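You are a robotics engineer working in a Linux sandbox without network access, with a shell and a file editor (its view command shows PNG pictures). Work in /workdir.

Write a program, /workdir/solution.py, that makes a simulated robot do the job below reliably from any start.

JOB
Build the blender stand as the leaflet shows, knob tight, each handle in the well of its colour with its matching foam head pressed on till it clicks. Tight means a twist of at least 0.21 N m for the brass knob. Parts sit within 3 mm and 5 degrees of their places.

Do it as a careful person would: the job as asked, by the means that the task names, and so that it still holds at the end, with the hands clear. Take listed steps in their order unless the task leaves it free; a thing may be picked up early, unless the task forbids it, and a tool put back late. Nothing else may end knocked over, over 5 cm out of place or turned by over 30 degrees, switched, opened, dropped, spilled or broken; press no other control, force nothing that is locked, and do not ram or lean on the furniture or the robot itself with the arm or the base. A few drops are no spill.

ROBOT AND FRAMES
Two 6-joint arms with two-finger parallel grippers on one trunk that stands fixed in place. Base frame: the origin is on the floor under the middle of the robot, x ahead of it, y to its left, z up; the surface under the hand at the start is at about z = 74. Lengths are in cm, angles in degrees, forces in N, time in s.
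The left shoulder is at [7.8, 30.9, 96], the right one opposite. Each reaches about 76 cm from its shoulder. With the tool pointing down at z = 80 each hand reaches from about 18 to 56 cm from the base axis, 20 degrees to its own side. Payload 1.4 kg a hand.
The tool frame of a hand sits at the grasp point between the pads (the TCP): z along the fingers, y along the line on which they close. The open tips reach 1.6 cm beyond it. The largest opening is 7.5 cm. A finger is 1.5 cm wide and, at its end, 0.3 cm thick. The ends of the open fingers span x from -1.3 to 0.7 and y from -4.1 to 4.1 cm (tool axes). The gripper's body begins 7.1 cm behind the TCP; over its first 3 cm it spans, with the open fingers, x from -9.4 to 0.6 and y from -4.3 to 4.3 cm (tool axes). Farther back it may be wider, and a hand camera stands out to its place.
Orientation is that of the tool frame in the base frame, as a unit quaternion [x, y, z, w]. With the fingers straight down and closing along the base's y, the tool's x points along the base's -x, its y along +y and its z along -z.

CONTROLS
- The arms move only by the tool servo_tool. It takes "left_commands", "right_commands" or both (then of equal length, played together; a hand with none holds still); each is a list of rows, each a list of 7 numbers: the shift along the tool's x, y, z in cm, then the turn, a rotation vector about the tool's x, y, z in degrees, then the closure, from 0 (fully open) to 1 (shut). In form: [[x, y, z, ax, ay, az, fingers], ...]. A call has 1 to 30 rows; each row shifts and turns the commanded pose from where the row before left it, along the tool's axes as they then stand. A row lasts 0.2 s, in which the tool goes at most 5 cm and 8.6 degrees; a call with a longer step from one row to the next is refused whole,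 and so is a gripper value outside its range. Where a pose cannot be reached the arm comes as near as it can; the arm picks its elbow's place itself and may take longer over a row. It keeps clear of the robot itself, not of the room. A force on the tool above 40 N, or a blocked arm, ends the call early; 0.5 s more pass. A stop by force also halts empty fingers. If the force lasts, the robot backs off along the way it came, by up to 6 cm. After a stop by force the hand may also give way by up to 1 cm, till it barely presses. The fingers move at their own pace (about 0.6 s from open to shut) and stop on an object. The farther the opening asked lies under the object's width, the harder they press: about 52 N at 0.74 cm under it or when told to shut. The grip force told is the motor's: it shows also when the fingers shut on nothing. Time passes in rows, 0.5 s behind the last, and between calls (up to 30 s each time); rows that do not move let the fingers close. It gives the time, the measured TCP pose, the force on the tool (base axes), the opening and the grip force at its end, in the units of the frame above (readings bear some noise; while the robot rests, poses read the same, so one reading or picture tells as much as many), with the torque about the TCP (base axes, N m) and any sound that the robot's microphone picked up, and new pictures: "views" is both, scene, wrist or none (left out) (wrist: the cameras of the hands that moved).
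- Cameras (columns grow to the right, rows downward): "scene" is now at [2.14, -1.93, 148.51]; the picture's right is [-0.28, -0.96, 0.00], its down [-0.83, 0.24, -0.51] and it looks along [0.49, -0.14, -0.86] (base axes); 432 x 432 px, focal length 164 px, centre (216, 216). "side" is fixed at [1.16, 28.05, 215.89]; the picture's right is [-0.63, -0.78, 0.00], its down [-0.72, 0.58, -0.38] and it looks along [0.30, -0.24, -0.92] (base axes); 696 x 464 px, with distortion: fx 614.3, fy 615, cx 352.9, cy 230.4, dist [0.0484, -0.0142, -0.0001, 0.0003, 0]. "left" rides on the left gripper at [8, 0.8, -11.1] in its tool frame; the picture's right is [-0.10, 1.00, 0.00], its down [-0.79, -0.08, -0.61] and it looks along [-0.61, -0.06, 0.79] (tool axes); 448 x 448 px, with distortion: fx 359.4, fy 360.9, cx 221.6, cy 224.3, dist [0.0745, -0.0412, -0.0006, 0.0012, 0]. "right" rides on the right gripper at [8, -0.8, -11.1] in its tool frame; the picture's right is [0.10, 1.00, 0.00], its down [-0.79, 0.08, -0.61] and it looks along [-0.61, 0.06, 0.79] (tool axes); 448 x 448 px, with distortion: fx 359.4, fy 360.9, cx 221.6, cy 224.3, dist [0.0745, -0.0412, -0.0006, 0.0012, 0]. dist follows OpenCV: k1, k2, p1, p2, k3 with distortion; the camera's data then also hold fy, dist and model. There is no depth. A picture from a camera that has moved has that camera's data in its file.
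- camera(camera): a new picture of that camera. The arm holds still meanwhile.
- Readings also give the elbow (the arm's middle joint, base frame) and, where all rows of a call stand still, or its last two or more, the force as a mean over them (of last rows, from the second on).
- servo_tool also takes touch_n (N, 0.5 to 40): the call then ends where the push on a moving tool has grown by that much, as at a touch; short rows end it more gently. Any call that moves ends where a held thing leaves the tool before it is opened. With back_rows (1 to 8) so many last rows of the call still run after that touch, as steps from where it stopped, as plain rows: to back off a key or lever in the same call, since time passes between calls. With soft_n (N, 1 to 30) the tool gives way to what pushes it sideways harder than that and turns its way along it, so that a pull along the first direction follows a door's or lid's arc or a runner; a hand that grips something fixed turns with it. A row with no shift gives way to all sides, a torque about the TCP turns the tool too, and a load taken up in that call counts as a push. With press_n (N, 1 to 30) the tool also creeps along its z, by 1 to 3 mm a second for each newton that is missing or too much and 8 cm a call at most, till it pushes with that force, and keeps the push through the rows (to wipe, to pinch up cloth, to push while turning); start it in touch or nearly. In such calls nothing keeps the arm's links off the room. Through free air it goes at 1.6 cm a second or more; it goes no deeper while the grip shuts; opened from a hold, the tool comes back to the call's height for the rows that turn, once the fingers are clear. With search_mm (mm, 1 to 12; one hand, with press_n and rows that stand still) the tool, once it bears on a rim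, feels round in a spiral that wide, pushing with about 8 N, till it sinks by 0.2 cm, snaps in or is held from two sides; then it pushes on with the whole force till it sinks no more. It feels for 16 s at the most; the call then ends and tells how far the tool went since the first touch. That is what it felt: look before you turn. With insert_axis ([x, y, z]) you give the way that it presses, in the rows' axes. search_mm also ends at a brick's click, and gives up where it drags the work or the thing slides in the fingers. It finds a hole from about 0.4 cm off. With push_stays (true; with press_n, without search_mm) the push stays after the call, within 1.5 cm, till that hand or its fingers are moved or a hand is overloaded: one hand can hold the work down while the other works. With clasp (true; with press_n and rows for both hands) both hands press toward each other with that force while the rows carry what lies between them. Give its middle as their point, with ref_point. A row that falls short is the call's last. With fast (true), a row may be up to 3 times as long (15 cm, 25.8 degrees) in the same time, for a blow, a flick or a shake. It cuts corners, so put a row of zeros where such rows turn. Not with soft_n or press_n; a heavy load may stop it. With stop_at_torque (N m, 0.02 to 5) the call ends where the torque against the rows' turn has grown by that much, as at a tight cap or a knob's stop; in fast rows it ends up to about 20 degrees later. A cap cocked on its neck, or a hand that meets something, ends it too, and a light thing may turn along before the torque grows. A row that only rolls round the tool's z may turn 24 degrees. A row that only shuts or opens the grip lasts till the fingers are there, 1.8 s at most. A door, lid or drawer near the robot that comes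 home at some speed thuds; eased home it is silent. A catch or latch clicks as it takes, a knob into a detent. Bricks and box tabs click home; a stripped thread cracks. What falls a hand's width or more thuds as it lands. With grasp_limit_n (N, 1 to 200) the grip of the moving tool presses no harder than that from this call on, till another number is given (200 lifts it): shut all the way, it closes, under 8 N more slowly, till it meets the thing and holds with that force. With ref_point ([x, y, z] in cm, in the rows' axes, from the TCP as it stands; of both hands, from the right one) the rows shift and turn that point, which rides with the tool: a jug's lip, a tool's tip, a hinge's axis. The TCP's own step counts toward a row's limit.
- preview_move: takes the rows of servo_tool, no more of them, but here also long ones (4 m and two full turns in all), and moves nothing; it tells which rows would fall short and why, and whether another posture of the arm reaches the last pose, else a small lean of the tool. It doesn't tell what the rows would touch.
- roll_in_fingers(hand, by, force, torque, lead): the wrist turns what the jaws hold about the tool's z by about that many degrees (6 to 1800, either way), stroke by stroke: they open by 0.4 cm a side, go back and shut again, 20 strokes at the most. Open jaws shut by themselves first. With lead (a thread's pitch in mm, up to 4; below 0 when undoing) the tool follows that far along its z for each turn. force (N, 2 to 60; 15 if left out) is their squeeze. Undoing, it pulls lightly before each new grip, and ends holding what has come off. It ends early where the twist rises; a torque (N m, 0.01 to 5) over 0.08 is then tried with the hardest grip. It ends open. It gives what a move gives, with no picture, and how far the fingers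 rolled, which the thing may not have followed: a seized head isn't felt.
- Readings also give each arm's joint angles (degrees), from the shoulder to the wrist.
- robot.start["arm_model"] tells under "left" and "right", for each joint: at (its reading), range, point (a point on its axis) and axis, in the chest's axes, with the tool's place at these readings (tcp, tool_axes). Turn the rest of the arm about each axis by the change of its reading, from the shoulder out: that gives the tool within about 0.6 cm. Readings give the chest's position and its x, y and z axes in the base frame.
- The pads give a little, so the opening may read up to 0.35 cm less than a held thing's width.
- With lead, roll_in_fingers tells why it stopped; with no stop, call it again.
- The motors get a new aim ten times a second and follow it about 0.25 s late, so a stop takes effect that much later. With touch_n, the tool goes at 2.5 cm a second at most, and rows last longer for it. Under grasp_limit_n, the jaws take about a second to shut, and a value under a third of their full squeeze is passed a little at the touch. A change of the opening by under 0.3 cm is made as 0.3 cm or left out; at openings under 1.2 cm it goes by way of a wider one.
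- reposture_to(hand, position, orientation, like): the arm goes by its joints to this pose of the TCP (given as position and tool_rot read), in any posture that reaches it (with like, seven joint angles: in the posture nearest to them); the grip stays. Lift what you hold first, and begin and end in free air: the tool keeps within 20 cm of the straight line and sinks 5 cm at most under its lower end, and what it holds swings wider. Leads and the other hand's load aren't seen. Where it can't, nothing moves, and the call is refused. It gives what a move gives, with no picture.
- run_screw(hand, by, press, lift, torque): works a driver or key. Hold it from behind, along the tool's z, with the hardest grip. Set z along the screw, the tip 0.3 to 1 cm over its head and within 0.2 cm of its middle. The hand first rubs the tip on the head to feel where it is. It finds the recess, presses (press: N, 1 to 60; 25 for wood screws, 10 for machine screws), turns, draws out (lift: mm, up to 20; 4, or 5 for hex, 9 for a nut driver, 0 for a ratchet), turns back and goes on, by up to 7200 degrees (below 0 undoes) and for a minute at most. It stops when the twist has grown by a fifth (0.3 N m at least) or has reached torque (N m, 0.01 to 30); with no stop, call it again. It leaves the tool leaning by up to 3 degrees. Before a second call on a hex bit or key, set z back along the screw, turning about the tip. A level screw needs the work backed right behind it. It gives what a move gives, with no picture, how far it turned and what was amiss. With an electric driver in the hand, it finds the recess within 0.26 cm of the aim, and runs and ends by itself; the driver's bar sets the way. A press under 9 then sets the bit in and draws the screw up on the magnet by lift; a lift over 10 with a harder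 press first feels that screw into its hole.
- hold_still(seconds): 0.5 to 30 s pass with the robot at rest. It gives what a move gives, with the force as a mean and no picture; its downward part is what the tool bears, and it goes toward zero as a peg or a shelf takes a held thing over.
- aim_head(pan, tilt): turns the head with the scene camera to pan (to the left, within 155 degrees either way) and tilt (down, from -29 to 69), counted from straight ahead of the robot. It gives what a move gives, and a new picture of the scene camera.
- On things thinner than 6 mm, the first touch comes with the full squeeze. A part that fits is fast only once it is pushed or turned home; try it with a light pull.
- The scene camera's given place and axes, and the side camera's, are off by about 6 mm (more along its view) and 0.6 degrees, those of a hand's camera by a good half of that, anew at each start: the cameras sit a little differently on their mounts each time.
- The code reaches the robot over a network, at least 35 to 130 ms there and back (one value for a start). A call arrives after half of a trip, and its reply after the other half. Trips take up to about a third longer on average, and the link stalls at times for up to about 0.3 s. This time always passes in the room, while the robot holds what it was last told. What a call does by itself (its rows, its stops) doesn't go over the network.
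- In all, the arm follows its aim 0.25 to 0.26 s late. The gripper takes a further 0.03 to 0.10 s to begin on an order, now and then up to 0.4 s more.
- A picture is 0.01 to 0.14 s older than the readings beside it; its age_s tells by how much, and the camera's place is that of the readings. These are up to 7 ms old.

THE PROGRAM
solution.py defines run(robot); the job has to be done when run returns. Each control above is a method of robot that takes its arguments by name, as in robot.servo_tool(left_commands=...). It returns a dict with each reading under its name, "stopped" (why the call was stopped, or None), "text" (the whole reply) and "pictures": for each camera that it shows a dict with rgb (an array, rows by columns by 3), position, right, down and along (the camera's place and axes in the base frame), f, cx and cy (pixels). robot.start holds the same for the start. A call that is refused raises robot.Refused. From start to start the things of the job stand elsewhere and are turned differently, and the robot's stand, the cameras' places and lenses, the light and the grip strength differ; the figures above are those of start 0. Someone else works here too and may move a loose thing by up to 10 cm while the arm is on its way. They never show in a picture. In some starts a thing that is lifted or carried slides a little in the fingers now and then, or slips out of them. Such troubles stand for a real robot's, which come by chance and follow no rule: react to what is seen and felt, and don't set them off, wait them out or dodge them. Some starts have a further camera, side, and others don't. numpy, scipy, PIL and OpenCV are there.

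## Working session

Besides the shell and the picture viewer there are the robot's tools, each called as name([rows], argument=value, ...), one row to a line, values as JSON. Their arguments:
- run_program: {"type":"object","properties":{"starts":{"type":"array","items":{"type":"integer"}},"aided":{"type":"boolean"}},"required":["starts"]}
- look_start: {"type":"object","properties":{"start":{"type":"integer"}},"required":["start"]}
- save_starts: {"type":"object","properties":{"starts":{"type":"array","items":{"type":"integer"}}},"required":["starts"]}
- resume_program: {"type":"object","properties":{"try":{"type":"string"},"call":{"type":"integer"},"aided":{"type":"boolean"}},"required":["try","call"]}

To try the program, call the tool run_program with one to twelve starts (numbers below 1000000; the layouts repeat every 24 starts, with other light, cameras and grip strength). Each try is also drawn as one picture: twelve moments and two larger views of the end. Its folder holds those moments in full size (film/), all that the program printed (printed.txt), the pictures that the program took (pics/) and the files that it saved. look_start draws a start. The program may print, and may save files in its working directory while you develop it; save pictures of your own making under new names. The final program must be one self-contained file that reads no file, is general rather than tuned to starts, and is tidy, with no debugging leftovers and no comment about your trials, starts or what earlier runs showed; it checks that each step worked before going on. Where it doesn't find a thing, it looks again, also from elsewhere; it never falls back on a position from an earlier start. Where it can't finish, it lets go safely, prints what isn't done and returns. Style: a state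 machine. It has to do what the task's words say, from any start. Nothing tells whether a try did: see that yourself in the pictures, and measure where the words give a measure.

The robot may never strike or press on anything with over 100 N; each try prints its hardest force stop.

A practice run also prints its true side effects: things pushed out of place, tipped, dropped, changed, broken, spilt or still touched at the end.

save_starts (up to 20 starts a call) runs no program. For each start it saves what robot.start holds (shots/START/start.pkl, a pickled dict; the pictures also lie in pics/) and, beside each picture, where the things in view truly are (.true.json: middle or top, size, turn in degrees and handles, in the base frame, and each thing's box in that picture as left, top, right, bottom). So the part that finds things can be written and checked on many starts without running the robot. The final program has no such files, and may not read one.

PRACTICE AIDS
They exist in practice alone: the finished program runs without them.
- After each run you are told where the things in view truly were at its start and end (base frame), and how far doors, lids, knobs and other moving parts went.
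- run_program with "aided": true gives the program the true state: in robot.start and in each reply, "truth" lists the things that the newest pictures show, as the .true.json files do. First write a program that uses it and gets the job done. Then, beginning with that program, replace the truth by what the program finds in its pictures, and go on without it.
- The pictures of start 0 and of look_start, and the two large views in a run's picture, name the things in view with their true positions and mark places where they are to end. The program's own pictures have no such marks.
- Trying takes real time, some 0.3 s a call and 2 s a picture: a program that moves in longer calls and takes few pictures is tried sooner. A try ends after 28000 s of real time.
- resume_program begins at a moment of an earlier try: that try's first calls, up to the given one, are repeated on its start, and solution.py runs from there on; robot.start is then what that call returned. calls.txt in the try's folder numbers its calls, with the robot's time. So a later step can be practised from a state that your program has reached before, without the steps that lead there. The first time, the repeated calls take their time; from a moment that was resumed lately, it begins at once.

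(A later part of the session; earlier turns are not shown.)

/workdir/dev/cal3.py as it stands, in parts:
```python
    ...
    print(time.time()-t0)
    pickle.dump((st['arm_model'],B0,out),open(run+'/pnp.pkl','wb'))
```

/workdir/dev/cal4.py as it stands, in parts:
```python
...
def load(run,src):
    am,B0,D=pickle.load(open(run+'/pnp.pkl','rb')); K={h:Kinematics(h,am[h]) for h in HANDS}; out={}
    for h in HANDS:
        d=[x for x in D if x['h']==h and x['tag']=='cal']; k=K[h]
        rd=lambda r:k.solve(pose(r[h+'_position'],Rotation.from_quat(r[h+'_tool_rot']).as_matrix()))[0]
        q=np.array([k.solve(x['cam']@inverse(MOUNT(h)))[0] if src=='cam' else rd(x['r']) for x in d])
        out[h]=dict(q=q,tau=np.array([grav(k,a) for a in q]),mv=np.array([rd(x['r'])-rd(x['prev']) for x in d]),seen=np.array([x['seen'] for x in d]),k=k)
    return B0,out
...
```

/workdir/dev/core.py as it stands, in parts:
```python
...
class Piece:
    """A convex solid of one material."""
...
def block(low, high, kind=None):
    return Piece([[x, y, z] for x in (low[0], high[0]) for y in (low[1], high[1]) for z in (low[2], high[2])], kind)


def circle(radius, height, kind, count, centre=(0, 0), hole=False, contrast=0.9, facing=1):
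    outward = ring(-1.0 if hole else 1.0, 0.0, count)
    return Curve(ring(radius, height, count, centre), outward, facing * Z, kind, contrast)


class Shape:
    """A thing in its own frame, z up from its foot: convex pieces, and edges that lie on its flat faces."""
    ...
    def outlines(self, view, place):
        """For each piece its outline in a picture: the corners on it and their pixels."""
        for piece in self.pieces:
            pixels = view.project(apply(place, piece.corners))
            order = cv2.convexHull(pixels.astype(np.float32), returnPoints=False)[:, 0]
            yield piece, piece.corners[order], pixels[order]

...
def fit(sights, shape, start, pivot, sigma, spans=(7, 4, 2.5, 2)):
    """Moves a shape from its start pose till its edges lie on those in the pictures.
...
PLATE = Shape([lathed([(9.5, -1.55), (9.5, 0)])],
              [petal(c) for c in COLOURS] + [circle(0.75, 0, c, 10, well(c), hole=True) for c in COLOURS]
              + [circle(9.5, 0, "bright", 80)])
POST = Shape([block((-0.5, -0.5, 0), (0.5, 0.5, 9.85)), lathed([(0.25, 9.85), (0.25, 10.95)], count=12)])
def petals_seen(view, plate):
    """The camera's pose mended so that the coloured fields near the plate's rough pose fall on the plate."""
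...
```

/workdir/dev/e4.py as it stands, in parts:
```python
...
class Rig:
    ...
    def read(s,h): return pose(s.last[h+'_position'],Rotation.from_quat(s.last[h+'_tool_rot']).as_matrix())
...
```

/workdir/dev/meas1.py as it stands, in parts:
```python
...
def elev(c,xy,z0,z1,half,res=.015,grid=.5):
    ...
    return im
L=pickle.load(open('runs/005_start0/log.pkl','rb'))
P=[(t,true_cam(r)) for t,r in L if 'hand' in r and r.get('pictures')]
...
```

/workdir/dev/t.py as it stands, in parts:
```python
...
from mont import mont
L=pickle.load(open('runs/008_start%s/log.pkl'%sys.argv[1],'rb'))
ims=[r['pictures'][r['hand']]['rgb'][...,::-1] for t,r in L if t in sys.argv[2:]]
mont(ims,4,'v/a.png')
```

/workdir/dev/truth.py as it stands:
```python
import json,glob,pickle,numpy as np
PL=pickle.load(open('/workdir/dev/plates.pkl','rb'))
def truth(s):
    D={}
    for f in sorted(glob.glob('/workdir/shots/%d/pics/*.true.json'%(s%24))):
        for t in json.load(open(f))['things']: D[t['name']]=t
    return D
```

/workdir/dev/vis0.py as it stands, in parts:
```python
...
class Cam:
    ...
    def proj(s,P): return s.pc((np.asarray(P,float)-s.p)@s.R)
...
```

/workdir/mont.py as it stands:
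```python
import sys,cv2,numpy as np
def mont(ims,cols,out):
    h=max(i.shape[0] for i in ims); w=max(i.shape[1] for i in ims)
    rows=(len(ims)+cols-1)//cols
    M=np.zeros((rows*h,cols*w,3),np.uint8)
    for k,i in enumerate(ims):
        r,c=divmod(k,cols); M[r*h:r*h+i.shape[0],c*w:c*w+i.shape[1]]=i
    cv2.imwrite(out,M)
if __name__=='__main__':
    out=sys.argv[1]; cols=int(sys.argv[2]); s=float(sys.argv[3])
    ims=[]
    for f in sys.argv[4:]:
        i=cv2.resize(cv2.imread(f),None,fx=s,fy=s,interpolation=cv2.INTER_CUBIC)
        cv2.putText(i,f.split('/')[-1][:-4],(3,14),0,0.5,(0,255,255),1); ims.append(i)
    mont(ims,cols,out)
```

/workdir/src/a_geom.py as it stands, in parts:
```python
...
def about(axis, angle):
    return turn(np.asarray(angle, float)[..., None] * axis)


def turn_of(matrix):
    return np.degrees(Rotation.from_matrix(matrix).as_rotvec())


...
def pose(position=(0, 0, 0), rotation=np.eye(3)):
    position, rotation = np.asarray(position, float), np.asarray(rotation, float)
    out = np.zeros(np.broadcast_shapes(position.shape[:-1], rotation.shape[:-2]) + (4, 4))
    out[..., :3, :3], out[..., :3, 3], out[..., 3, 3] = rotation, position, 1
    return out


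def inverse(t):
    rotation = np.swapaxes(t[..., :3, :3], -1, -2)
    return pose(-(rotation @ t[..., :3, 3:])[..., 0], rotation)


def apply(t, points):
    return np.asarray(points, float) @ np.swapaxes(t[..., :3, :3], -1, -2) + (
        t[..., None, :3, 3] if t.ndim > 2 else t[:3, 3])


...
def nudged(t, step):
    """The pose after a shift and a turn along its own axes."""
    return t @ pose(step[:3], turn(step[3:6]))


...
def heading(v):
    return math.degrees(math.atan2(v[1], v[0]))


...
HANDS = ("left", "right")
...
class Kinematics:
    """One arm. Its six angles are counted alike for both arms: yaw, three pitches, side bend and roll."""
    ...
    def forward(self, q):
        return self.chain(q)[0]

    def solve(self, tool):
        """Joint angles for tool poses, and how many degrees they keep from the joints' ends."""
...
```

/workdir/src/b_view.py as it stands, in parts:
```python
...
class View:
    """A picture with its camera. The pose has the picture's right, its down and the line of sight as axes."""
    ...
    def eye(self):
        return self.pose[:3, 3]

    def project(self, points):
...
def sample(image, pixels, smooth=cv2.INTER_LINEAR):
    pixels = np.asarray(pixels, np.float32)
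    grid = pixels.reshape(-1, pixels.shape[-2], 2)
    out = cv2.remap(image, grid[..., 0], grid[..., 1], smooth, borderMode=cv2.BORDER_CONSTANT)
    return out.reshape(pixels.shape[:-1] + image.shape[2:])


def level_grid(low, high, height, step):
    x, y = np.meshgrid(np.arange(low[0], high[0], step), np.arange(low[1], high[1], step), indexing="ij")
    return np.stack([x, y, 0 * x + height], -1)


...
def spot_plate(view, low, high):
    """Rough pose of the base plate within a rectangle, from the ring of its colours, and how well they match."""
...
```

View /workdir/v/b.png

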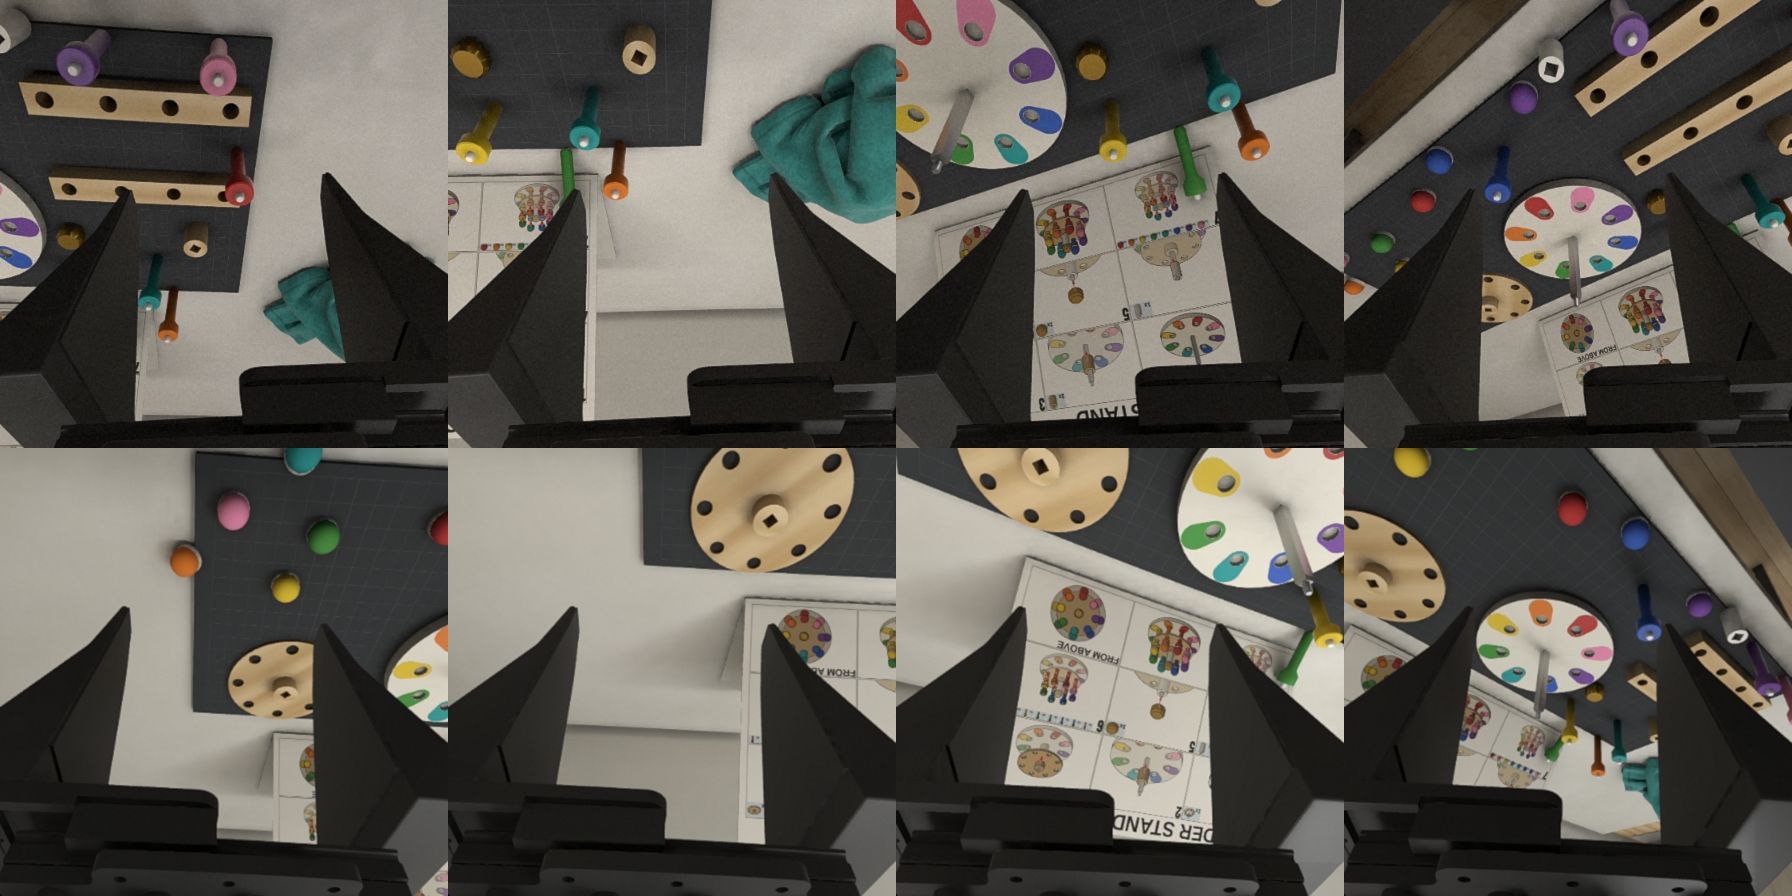

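View /workdir/v/a.png

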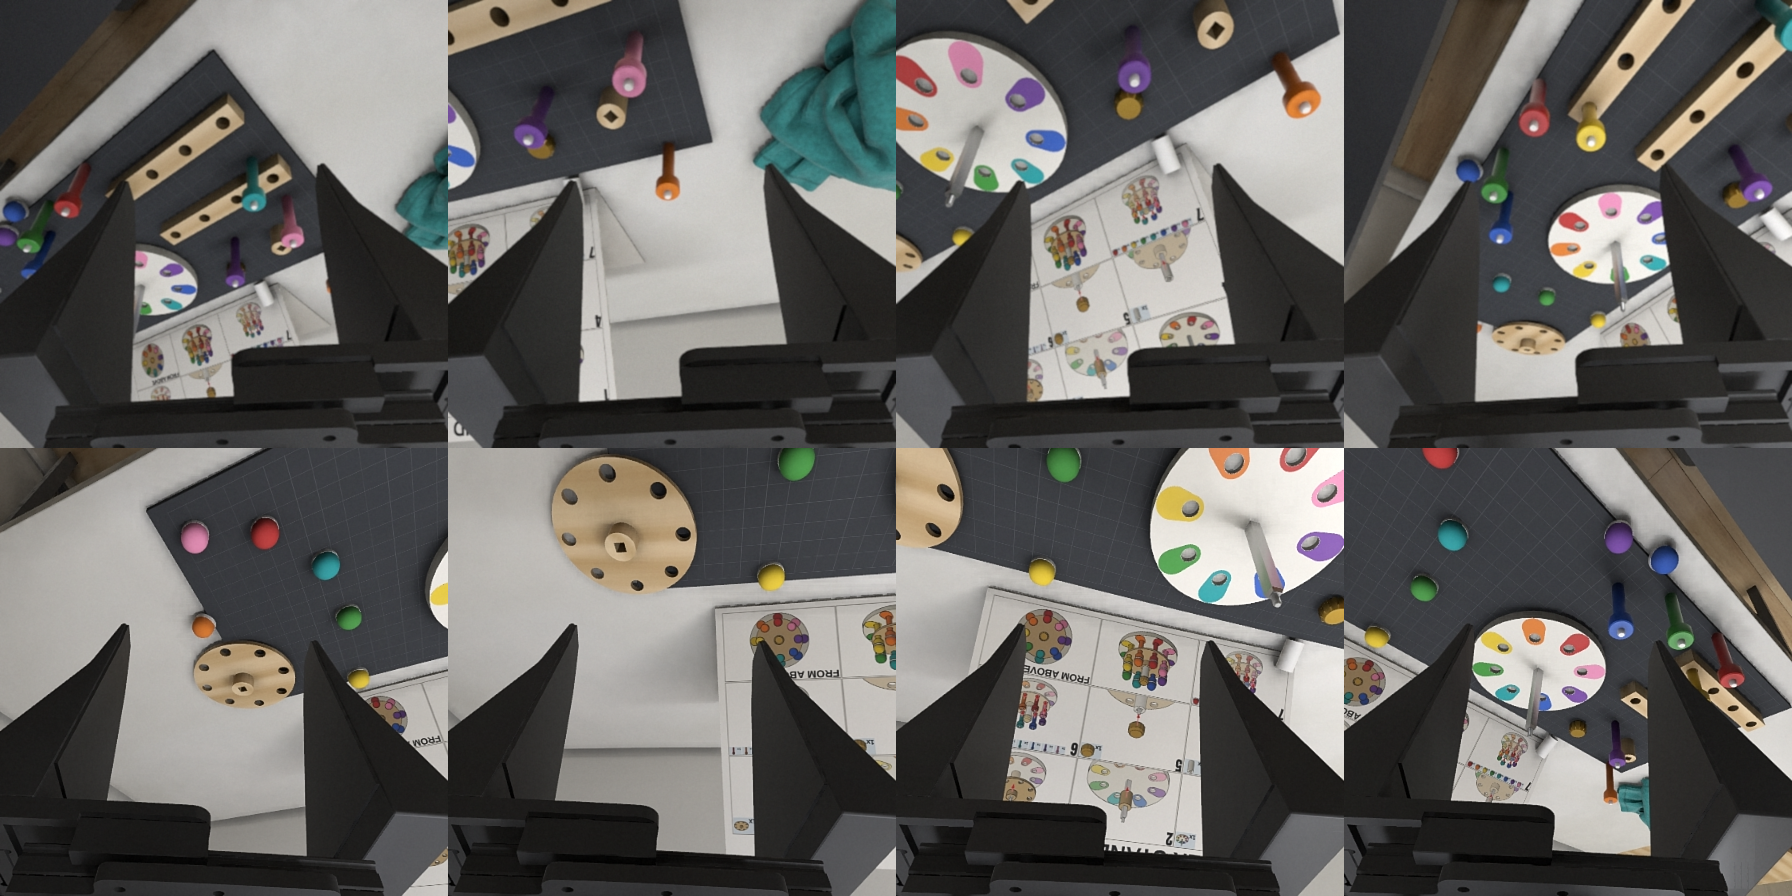

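```bash
cd /workdir
cat > src/d_hand.py <<'E'


# ---------------------------------------------------------------------------------------------- the hand

OPEN = 7.5
FINGER_SECTIONS = ((1.6, -0.55, 0.3), (-1.05, -2.9, 1.0), (-3.2, -4.9, 1.9), (-4.7, -9.8, 3.0), (-6.0, -9.8, 3.0))
FINGERS = {side: Shape([Piece([(x, side * y, z) for z, heel, thick in sections for x in (heel, 0.65) for y in (0, thick)])
                        for sections in (FINGER_SECTIONS[:3], FINGER_SECTIONS[2:])]) for side in (1, -1)}
RAIL = Shape([block((-9.4, -4.5, -8.0), (0.65, 4.5, -5.6))])
BACK_OF_HAND = Shape([block((-7.4, -3, -20), (-1.4, 3, -8)), block((-1.4, -1, -11.6), (7, 1, -10.6)),
                      block((6.4, -2, -12.7), (9.6, 2, -9.5))])
FINGER_BALLS = np.array([(x, y, z, r) for z, y, r, xs in (
    (1.4, 0.2, 0.25, (-0.4, 0.45)), (0.3, 0.35, 0.38, (-1.4, -0.5, 0.3)), (-1.0, 0.55, 0.55, (-2.4, -1.2, 0.1)),
    (-2.6, 0.95, 0.9, (-3.7, -2.0, -0.3)), (-4.8, 1.5, 1.35, (-8.6, -6.6, -4.6, -2.6, -0.6))) for x in xs])
HAND_BALLS = np.array([(x, y, -7.0, 1.3) for x in (-8.4, -5.8, -3.2, -0.6) for y in (-3.3, -1.1, 1.1, 3.3)]
                      + [(-4.4, 0, z, 3.1) for z in (-11, -14.5, -18)] + [(x, 0, -11.1, 0.8) for x in (0.5, 2.5, 4.5)]
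                      + [(8, y, -11.1, 1.7) for y in (-0.8, 0.8)])


def hand_shapes(tool, gap, whole=True):
    """The shapes of a hand with their poses; its own camera sees only the front part."""
    fingers = [(shape, tool @ pose(side * gap / 2 * Y)) for side, shape in FINGERS.items()]
    return fingers + [(RAIL, tool)] + [(BACK_OF_HAND, tool)] * whole


def hand_balls(gap):
    """Balls (x, y, z, radius) that fill the hand, in its tool frame."""
    finger = FINGER_BALLS + [0, gap / 2, 0, 0]
    return np.vstack([finger, finger * [1, -1, 1, 1], HAND_BALLS])
E
cat > dev/lib.py <<'E'
import sys,pickle,time,os; sys.path.insert(0,'/workdir/dev'); sys.path.insert(0,'/workdir')
for f in ('a_geom','b_view','c_fit','d_hand'): exec(open('/workdir/src/%s.py'%f).read())
from mont import mont
from truth import truth,PL
np.set_printoptions(precision=2,suppress=True,linewidth=170)
def rd(r,h): return pose(r[h+'_position'],Rotation.from_quat(r[h+'_tool_rot']).as_matrix())
E
cat > dev/cal5.py <<'E'
from lib import *
def calib(run,sub=None):
    L=pickle.load(open(run+'/log.pkl','rb')); st=L[0][1]
    K={h:Kinematics(h,st['arm_model'][h]) for h in HANDS}
    M0={h:inverse(rd(st,h))@View(st['pictures'][h]).pose for h in HANDS}
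    B0=spot_plate(View([r for t,r in L if t=='scene'][0]['pictures']['scene']),(25,-35),(75,35))[0]
    obs=[];V=[]
    for t,r in L:
        if t not in('survey','cal'): continue
        h=r['hand']; v=View(r['pictures'][h]); q=K[h].solve(v.pose@inverse(M0[h]))[0]; V.append((t,h,q,r['pictures'][h]))
        B,sc=spot_plate(v,B0[:2,3]-7,B0[:2,3]+7)
        if sc<3.5: continue
        B=petals_seen(v,B); f=fit([(v,[(POST,B)]+hand_shapes(rd(r,h),7.5,False))],PLATE,B,B,[2,2,2,5,5,5])
        if f.share>.6 and f.count>120:
            seen=inverse(f.pose)@v.pose; c=seen[:3,3]
            A=np.eye(6); A[:3,3:]=np.radians(np.cross(np.eye(3),c))
            W=np.linalg.inv(np.linalg.cholesky(f.spread+A@np.diag(np.repeat([.05,.12],3)**2)@A.T))
            obs.append((HANDS.index(h),q,inverse(seen),W))
    def res(x):
        P=inverse(pose(x[:3],about(Z,x[3]))); y=x[4:].reshape(2,2,6); out=[]
        for i,q,b,W in obs:
            h=HANDS[i]; e=P@K[h].forward(q+y[i,0])@nudged(M0[h],y[i,1])@b
            out.append(W@np.r_[e[:3,3],turn_of(e[:3,:3])])
        return np.r_[np.concatenate(out),(x-x0)/sig]
    x0=np.r_[B0[:3,3],heading(B0[:3,0]),np.zeros(24)]; sig=np.r_[5,5,float(os.environ.get('SZ',.05)),10,np.tile([2]*6+[.25]*3+[.3]*3,2)]
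    t0=time.time(); s=least_squares(res,x0); x=s.x; y=x[4:].reshape(2,2,6)
    print(run[-7:],len(obs),x[:4],'rms %.2f'%s.fun[:-28].std(),y[0,0],y[1,0],'%.1fs'%(time.time()-t0))
    out=[]
    for t,h,q,p in V:
        i=HANDS.index(h); T=K[h].forward(q+y[i,0]); out.append((t,h,T,T@nudged(M0[h],y[i,1]),p))
    pickle.dump((pose(x[:3],about(Z,x[3])),out),open(run+'/views.pkl','wb'))
if __name__=='__main__':
    for run in sys.argv[1:]: calib(run)
E
time python3 dev/cal5.py runs/008_*
```

```text
_start0 16 [46.14 -6.69 76.35  0.38] rms 0.87 [-0.19  0.11  0.56 -0.3  -1.46  1.39] [ 0.76  0.19  0.41 -0.97  0.94 -0.37] 0.9s
_start1 16 [55.75 -6.42 76.36  0.5 ] rms 0.88 [-0.73  0.53 -0.12  1.37 -3.95 -0.43] [ 0.62  0.17  0.57 -0.54 -0.14 -1.23] 0.7s
start10 16 [51.45  8.05 76.37  0.29] rms 0.78 [ 0.52  0.19  0.54 -1.28  1.01  0.63] [ 0.9   0.22  0.32 -1.9   2.12 -2.19] 0.9s
start11 16 [50.86 -1.91 76.36  0.01] rms 0.73 [-0.13  0.32  0.63 -0.08 -0.95  0.16] [ 0.13  0.04  0.72 -0.3   0.37  0.69] 0.7s
start12 16 [46.04  4.27 76.37  1.97] rms 0.93 [ 1.68  0.24  0.96  1.28 -0.41  0.58] [ 2.21  0.31  0.16 -2.7   1.68  1.96] 0.7s
start14 17 [51.89 -2.77 76.36 -1.21] rms 0.94 [-0.62  0.11  0.49 -3.59  0.19 -1.29] [-2.4   0.32  0.32 -0.8  -3.07  0.18] 0.7s
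start16 16 [60.73  8.87 76.36  0.78] rms 0.75 [ 0.05  0.07  0.27  1.07 -2.01  1.45] [ 0.69  0.8  -0.11 -0.76 -0.15  1.67] 0.7s
start17 16 [ 45.78 -11.78  76.36   0.68] rms 0.94 [1.22 0.77 0.43 1.42 1.89 0.44] [ 0.74 -0.16  1.1  -0.79  0.19 -4.43] 0.7s
_start2 16 [51.71 -1.44 76.36  0.77] rms 1.01 [-0.22  0.2   0.69 -1.85 -1.87  3.42] [ 1.66  0.16 -0.06 -2.95  2.04 -3.2 ] 0.7s
_start3 15 [51.44 -7.14 76.36 -0.28] rms 0.96 [-0.06  0.61  0.57 -1.6  -0.36 -1.8 ] [-0.41  0.14  0.51 -0.96  0.06  2.34] 0.6s
_start4 16 [45.32 -8.7  76.36 -2.6 ] rms 1.12 [-3.14  0.5  -0.03 -2.39 -2.22 -1.09] [-1.86  0.22  0.82  3.2   1.37 -2.06] 0.8s
_start8 16 [60.81 -2.51 76.36 -0.43] rms 0.89 [ 0.16  0.63  0.18 -0.36  2.17  3.66] [ 0.09  0.3   0.8   0.08  1.45 -1.12] 0.7s
real	0m37.189s
user	0m36.964s
sys	0m0.864s
```

```bash
cd /workdir; cat > dev/mos.py <<'E'
from lib import *
def load(run):
    B,out=pickle.load(open(run+'/views.pkl','rb')); V=[]
    for t,h,T,C,p in out:
        v=View(p); v.pose=C; v.hand=h; v.tool=T; v.tag=t
        m=np.ones(v.rgb.shape[:2],np.uint8)
        for sh,pl in hand_shapes(T,7.5,False):
            for _,_,px in sh.outlines(v,pl): cv2.fillConvexPoly(m,np.rint(px).astype(np.int32),0)
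        v.free=cv2.erode(m,np.ones((9,9),np.uint8)); V.append(v)
    return B,V
if __name__=='__main__':
    ims=[]
    for s in sys.argv[2:]:
        B,V=load('runs/008_start'+s); st=.125
        g=level_grid((-30,-52),(25,52),float(sys.argv[1])-B[2,3],st)[::-1,::-1]; g=apply(B,g)
        S=[]
        for v in V:
            px=v.project(g); c=sample(v.rgb,px); ok=sample(v.free.astype(np.float32),px)>.99
            c[~ok]=np.nan; S.append(c)
        im=np.nan_to_num(np.nanmedian(S,0)).astype(np.uint8)[...,::-1].copy()
        for n,t in truth(int(s)).items():
            p=apply(inverse(B),t['centre']); cv2.drawMarker(im,(int((52-p[1])/st),int((25-p[0])/st)),(0,255,255),0,7)
        for x in range(-30,25,10): cv2.putText(im,str(x),(0,int((25-x)/st)),0,.4,(0,0,255)); cv2.line(im,(0,int((25-x)/st)),(40,int((25-x)/st)),(0,0,255))
        for y in range(-50,51,10): cv2.putText(im,str(y),(int((52-y)/st),12),0,.4,(0,0,255)); cv2.line(im,(int((52-y)/st),0),(int((52-y)/st),30),(0,0,255))
        ims.append(im)
    mont(ims,2,'v/a.png')
E
python3 dev/mos.py 74.8 0 4 12 8 16 17 2>/dev/null
```

```text
(no output)
```

View /workdir/v/a.png

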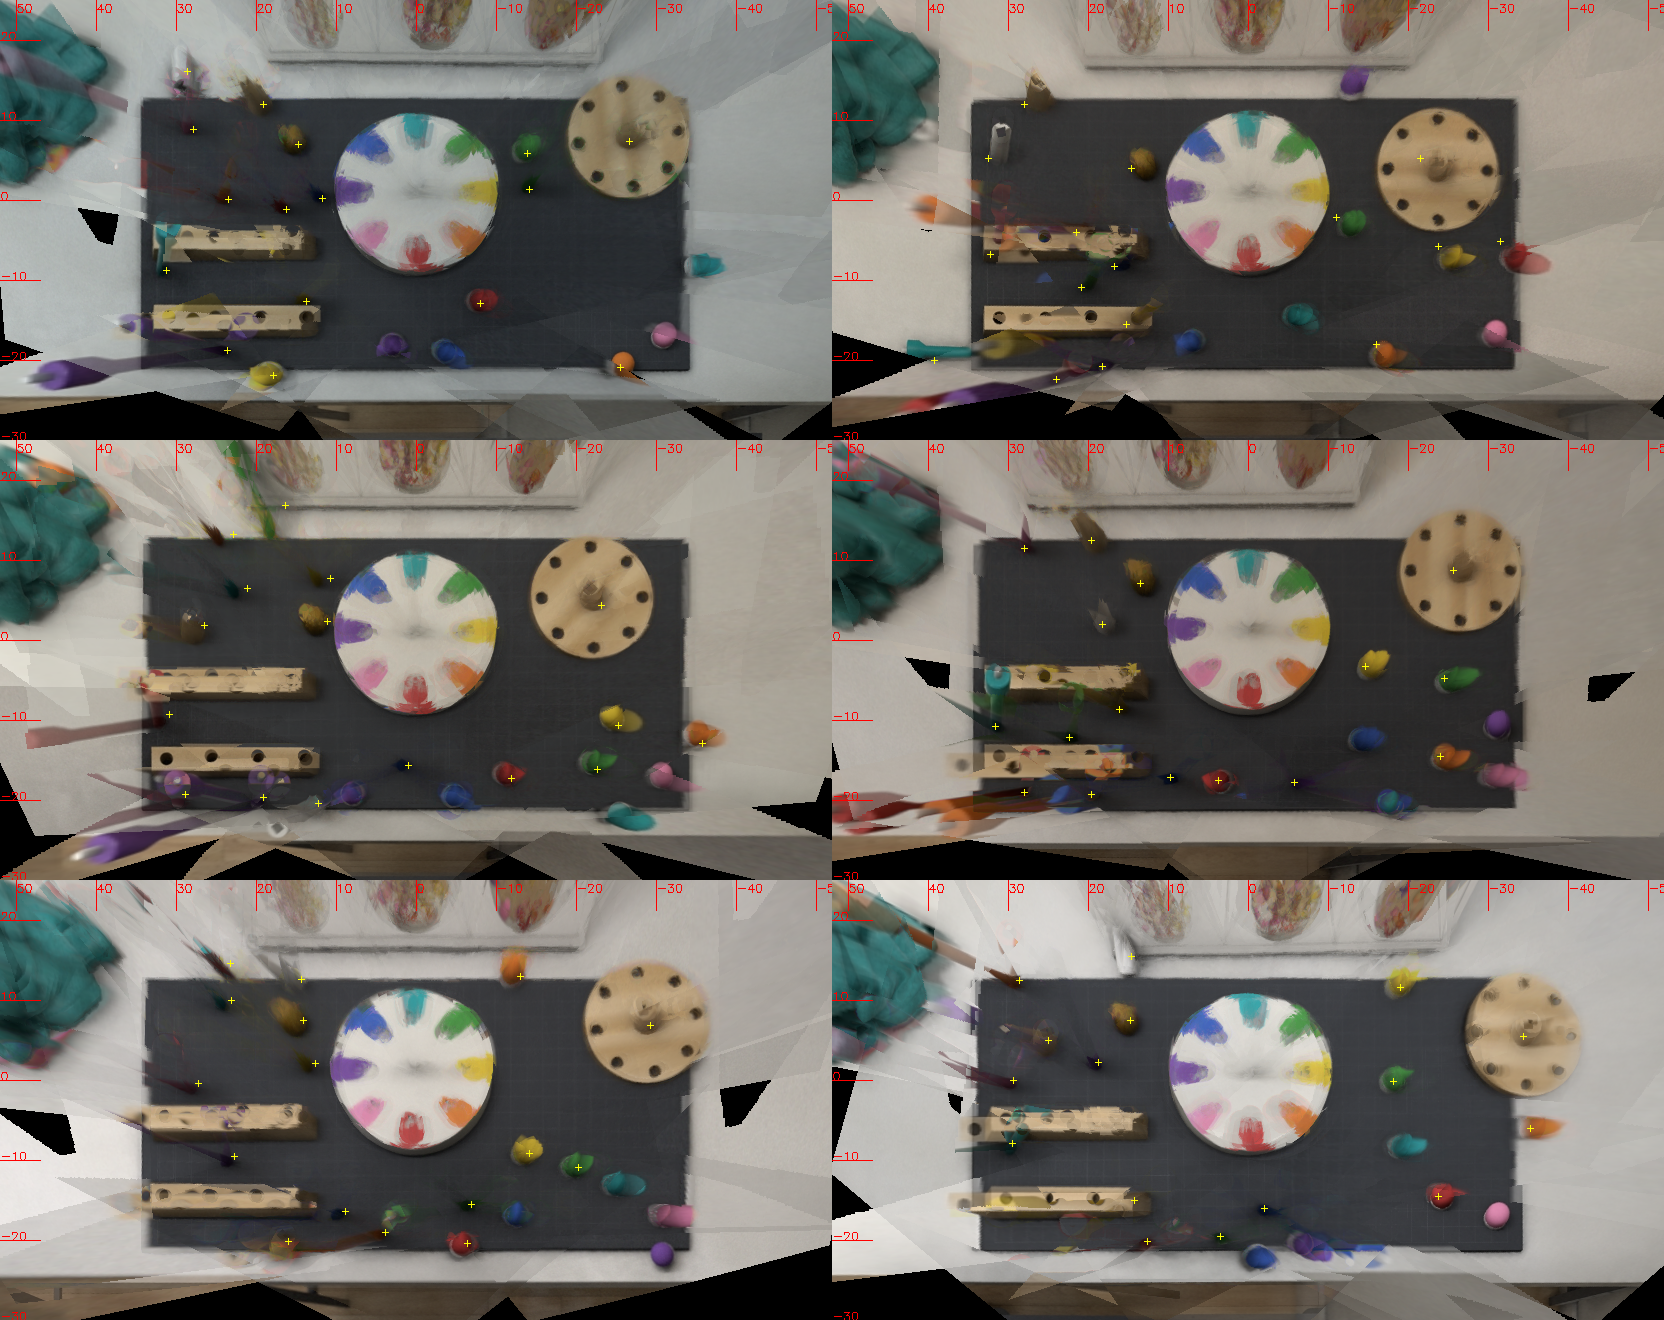

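```bash
cd /workdir; cat > dev/t.py <<'E'
from mos import *
from scipy.optimize import minimize
def stack(V,g):
    S=[]
    for v in V:
        px=v.project(g); c=sample(v.rgb,px); ok=sample(v.free.astype(np.float32),px)>.99
        c[~ok]=np.nan; S.append(c)
    return np.array(S)
ims=[]
for s in '0 1 2 3 4 8 10 11 12 14 16 17'.split():
    B,V=load('runs/008_start'+s)
    def plane(x,st,ylim=14,h=20):
        u,w=np.meshgrid(np.arange(ylim,-ylim,-st),np.arange(h,0,-st))
        return apply(B,np.stack([x[0]+w*np.sin(np.radians(x[1]))+u*np.radians(x[2]),u,74-B[2,3]+w*np.cos(np.radians(x[1]))],-1))
    def cost(x):
        S=stack(V,plane(x,.3))[...,2]; S=S/np.nanpercentile(S,80,axis=(1,2),keepdims=True)
        return np.nanmean(abs(S-np.nanmedian(S,0)))
    x=minimize(cost,[16.5,12,0],method='Nelder-Mead',options=dict(initial_simplex=[[16.5,12,0],[17.5,12,0],[16.5,17,0],[16.5,12,2]],xatol=.05)).x
    print(s,x,cost(x))
    ims.append(np.nan_to_num(np.nanmedian(stack(V,plane(x,.125,35,30)),0)).astype(np.uint8)[...,::-1])
mont(ims,3,'v/a.png')
E
python3 dev/t.py 2>/dev/null
```

```text
0 [17.71 31.17  0.49] 0.04337685
1 [19.4  26.61  7.46] 0.042158253
2 [15.   29.62  1.09] 0.040243912
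3 [17.65 26.31 -2.23] 0.042148504
4 [17.57 27.72  0.01] 0.049346786
8 [18.11 28.13 -0.67] 0.053453267
10 [18.32 27.72 -1.6 ] 0.041145954
11 [17.92 30.32  0.16] 0.0423528
12 [17.76 26.19  0.59] 0.046699367
14 [17.81 27.19 -0.11] 0.048925575
16 [17.65 27.59 -0.93] 0.045438137
17 [16.79 25.69 -1.26] 0.047265533
```

View /workdir/v/a.png

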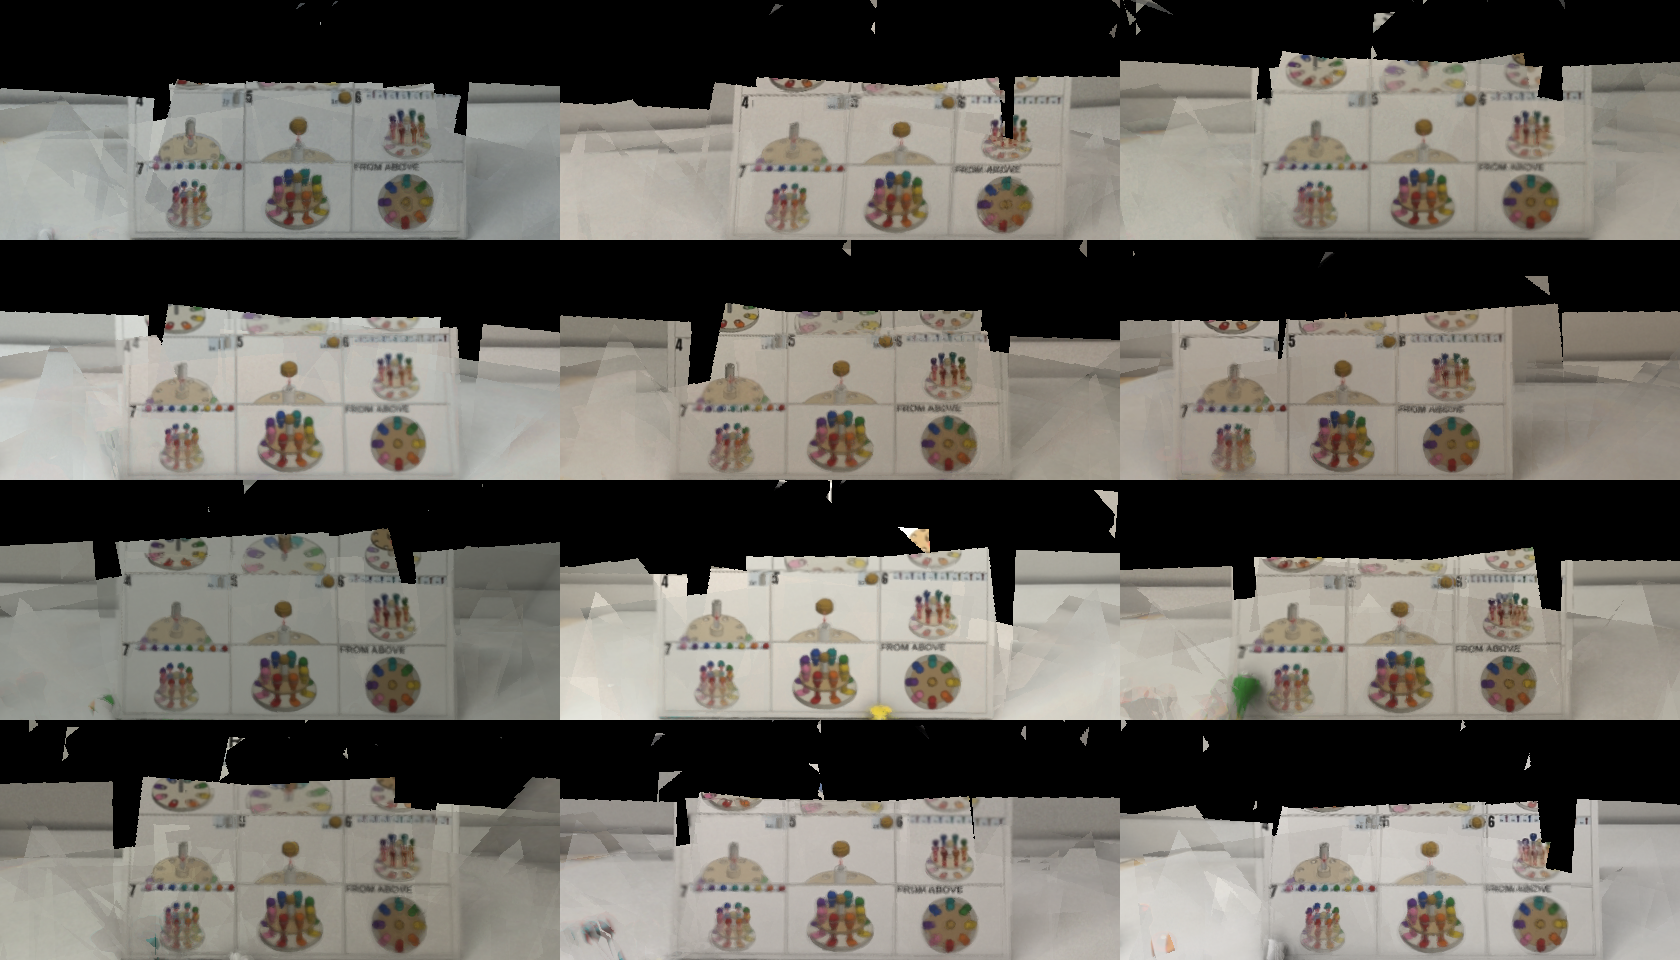

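```bash
cd /workdir
cat > dev/t.py <<'E'
from lib import *
L=pickle.load(open('runs/005_start0/log.pkl','rb'))
S=[(t,r) for t,r in L if r.get('pictures') and 'hand' in r and t not in('cal',)]
print([(i,t) for i,(t,r) in enumerate(S)])
ims=[]
for i,(t,r) in enumerate(S):
    im=r['pictures'][r['hand']]['rgb'][:300,:,::-1].copy(); cv2.putText(im,'%d %s'%(i,t),(2,14),0,.5,(0,255,255)); ims.append(im)
mont(ims[:20],4,'v/a.png')
E
python3 dev/t.py; cat dev/meas1.py
```

```text
[(0, 'post'), (1, 'post'), (2, 'post'), (3, 'handle'), (4, 'disc'), (5, 'disc'), (6, 'disc'), (7, 'head'), (8, 'head'), (9, 'finger'), (10, 'finger'), (11, 'finger'), (12, 'finger'), (13, 'spacer'), (14, 'knob'), (15, 'sleeve'), (16, 'finger'), (17, 'finger'), (18, 'finger'), (19, 'finger')]
import sys; sys.argv=['','runs/004_start0']; sys.path.insert(0,'dev')
from cal2 import *
from mont import mont
x0=np.r_[46.5,-6.8,76.3,0,np.zeros(60)]
cal=[r for r in rows if r[0]=='cal']
sig=np.r_[5,5,.3,10,np.tile(np.r_[[3]*6,[.25]*3,[.3]*3,[1]*6,[1]*6,[1]*6],2)]
import os
if not os.path.exists('runs/004_start0/x.npy'):
    np.save('runs/004_start0/x.npy',least_squares(lambda x:np.r_[(resid(x,'g',cal)/[.05,.05,.05,.15,.15,.15]).ravel(),(x-x0)/sig],x0).x)
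x=np.load('runs/004_start0/x.npy')
def true_cam(r):
    h=r['hand']; c=Cam(r['pictures'][h]); q=np.array(r[h+'_joint angles'])[IDX]
    Rt=c.R@MOUNT[h][1].T; q,_=K[h].ik(c.p-Rt@MOUNT[h][0],Rt,q)
    y=x[4:].reshape(2,-1)[H.index(h)]
    p,R=K[h].fk(q+y[:6]+y[12:18]*grav(K[h],q)); c.p=p+R@(MOUNT[h][0]+y[6:9]); c.R=R@Rot.from_rotvec(np.radians(y[9:12])).as_matrix()@MOUNT[h][1]
    c.tool=(p,R); return c
def elev(c,xy,z0,z1,half,res=.015,grid=.5):
    d=np.array(xy)-c.p[:2]; d/=np.linalg.norm(d); u=np.array([d[1],-d[0]])
    Z,U=np.meshgrid(np.arange(z1,z0,-res),np.arange(-half,half,res),indexing='ij')
    uv=c.proj(np.stack([xy[0]+U*u[0],xy[1]+U*u[1],Z],-1)).astype(np.float32)
    im=cv2.remap(c.rgb,uv[...,0],uv[...,1],cv2.INTER_CUBIC)[...,::-1].copy()
    im=(255*(im/255.)**.7).astype(np.uint8)
    for z in np.arange(np.ceil(z0),z1,grid):
        y=int((z1-z)/res); cv2.line(im,(0,y),(12,y),(0,255,255),1); cv2.putText(im,'%.1f'%z,(14,y+4),0,.35,(0,255,255),1)
        for uu in np.arange(-np.floor(half),half,grid): cv2.circle(im,(int((uu+half)/res),y),1,(0,0,255),-1)
    return im
L=pickle.load(open('runs/005_start0/log.pkl','rb'))
P=[(t,true_cam(r)) for t,r in L if 'hand' in r and r.get('pictures')]
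if __name__=='__main__':
    print([(i,t,c.p) for i,(t,c) in enumerate(P)])
    ims=[elev(P[i][1],x[:2],75.5,88.5,2.2,.0125) for i in (0,1)]+[elev(P[3][1],(47.5,-20.9),74,84.5,2.2,.0101)]
    mont(ims,3,'v/a.png')
    mont([cv2.resize(c.rgb[::-1,::-1,::-1][120:],None,fx=1.4,fy=1.4,interpolation=cv2.INTER_CUBIC) for t,c in P if t in('disc','head','spacer','knob','sleeve')],3,'v/b.png')
```

View /workdir/v/a.png

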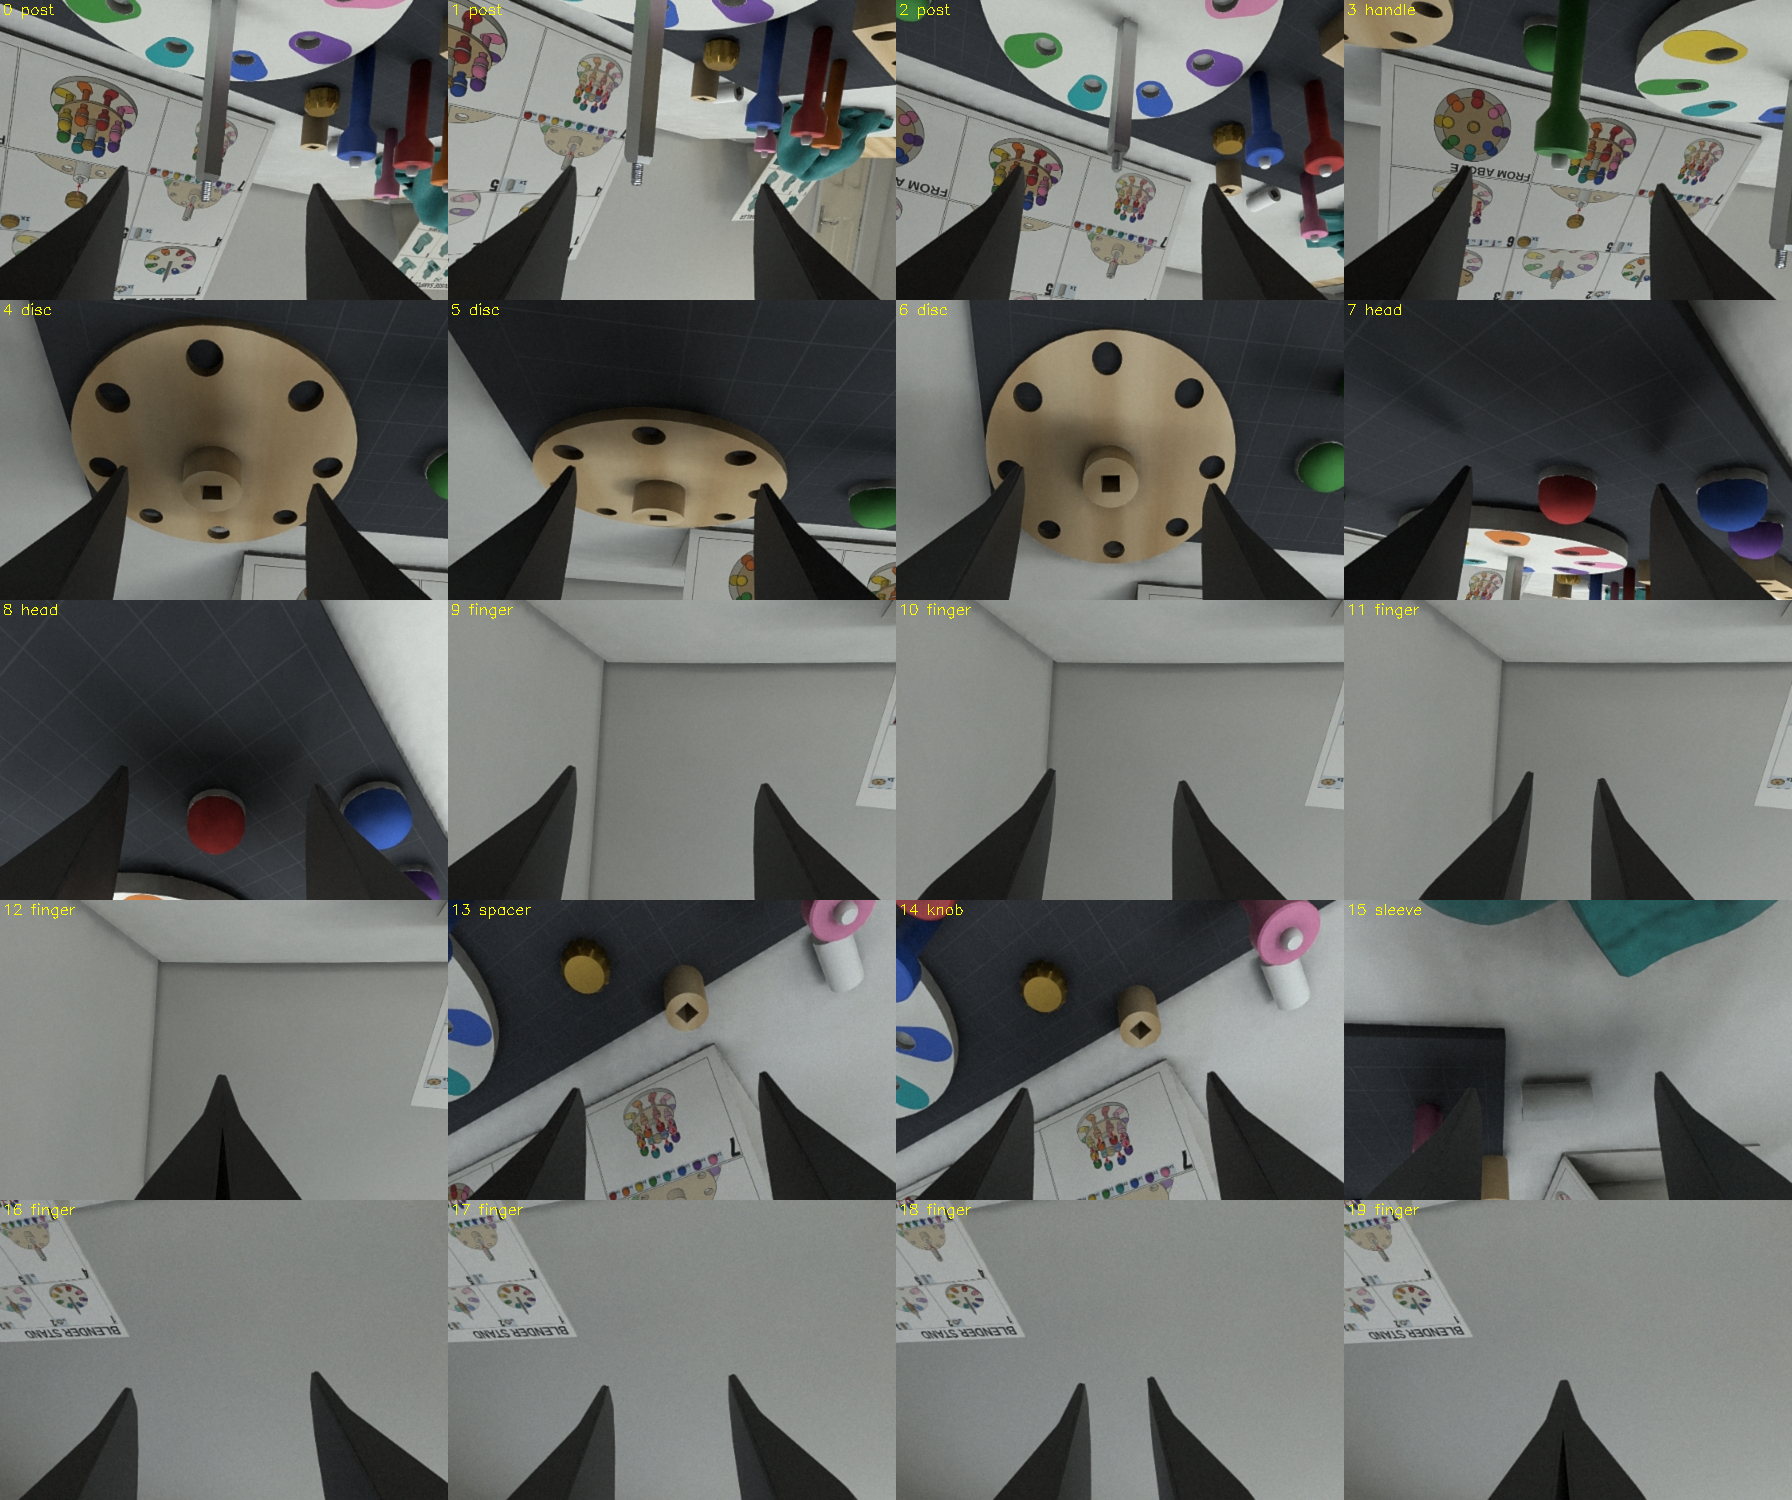

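```bash
cd /workdir; cat > dev/t.py <<'E'
import sys; sys.path.insert(0,'dev')
from meas1 import *
def top(c,xy,z,half,res=.0125):
    Xx,Yy=np.meshgrid(np.arange(half,-half,-res),np.arange(half,-half,-res),indexing='ij')
    uv=c.proj(np.stack([xy[0]+Xx,xy[1]+Yy,0*Xx+z],-1)).astype(np.float32)
    im=cv2.remap(c.rgb,uv[...,0],uv[...,1],cv2.INTER_CUBIC)[...,::-1].copy()
    im=(255*(im/255.)**.7).astype(np.uint8)
    for a in np.arange(-np.floor(half),half,.5):
        for b in np.arange(-np.floor(half),half,.5): cv2.circle(im,(int((a+half)/res),int((b+half)/res)),1,(0,0,255),-1)
    return im
ims=[elev(P[7][1],(33.3,-14.9),73.8,78.2,2.2,.01),elev(P[5][1],(53.6,-33.3),74.2,78.6,2.2,.01),elev(P[1][1],(53,8),73.8,78.2,2.2,.01),top(P[13][1],(53,8),76.8,2.2,.01),
 top(P[13][1],(58,12.4),78.2,2.2,.01),top(P[6][1],(53.6,-33.3),77.2,2.2,.01),top(P[6][1],(53.6-6.15,-33.3-.75),75.6,2.2,.01),elev(P[5][1],(53.6-7.4,-33.3-1),73.2,77.6,2.2,.01)]
mont(ims,4,'v/a.png'); print([(i,P[i][1].p) for i in (1,5,6,7,13)])
E
python3 dev/t.py | tail -3
```

```text
right [  8.01  -0.79 -11.07] [[0.0971, 0.9953, -0.0013], [-0.7865, 0.076, -0.6129], [-0.6099, 0.0606, 0.7902]]
left [  8.04   0.83 -11.18] [[-0.0977, 0.9952, -0.0009], [-0.7867, -0.0778, -0.6125], [-0.6096, -0.0591, 0.7905]]Traceback (most recent call last):
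  File "/workdir/dev/t.py", line 2, in <module>
    from meas1 import *
  File "/workdir/dev/meas1.py", line 2, in <module>
    from cal2 import *
  File "/workdir/dev/cal2.py", line 19, in <module>
    for t,r,c0,c in D:
        ^^^^^^^^
ValueError: not enough values to unpack (expected 4, got 2)
```

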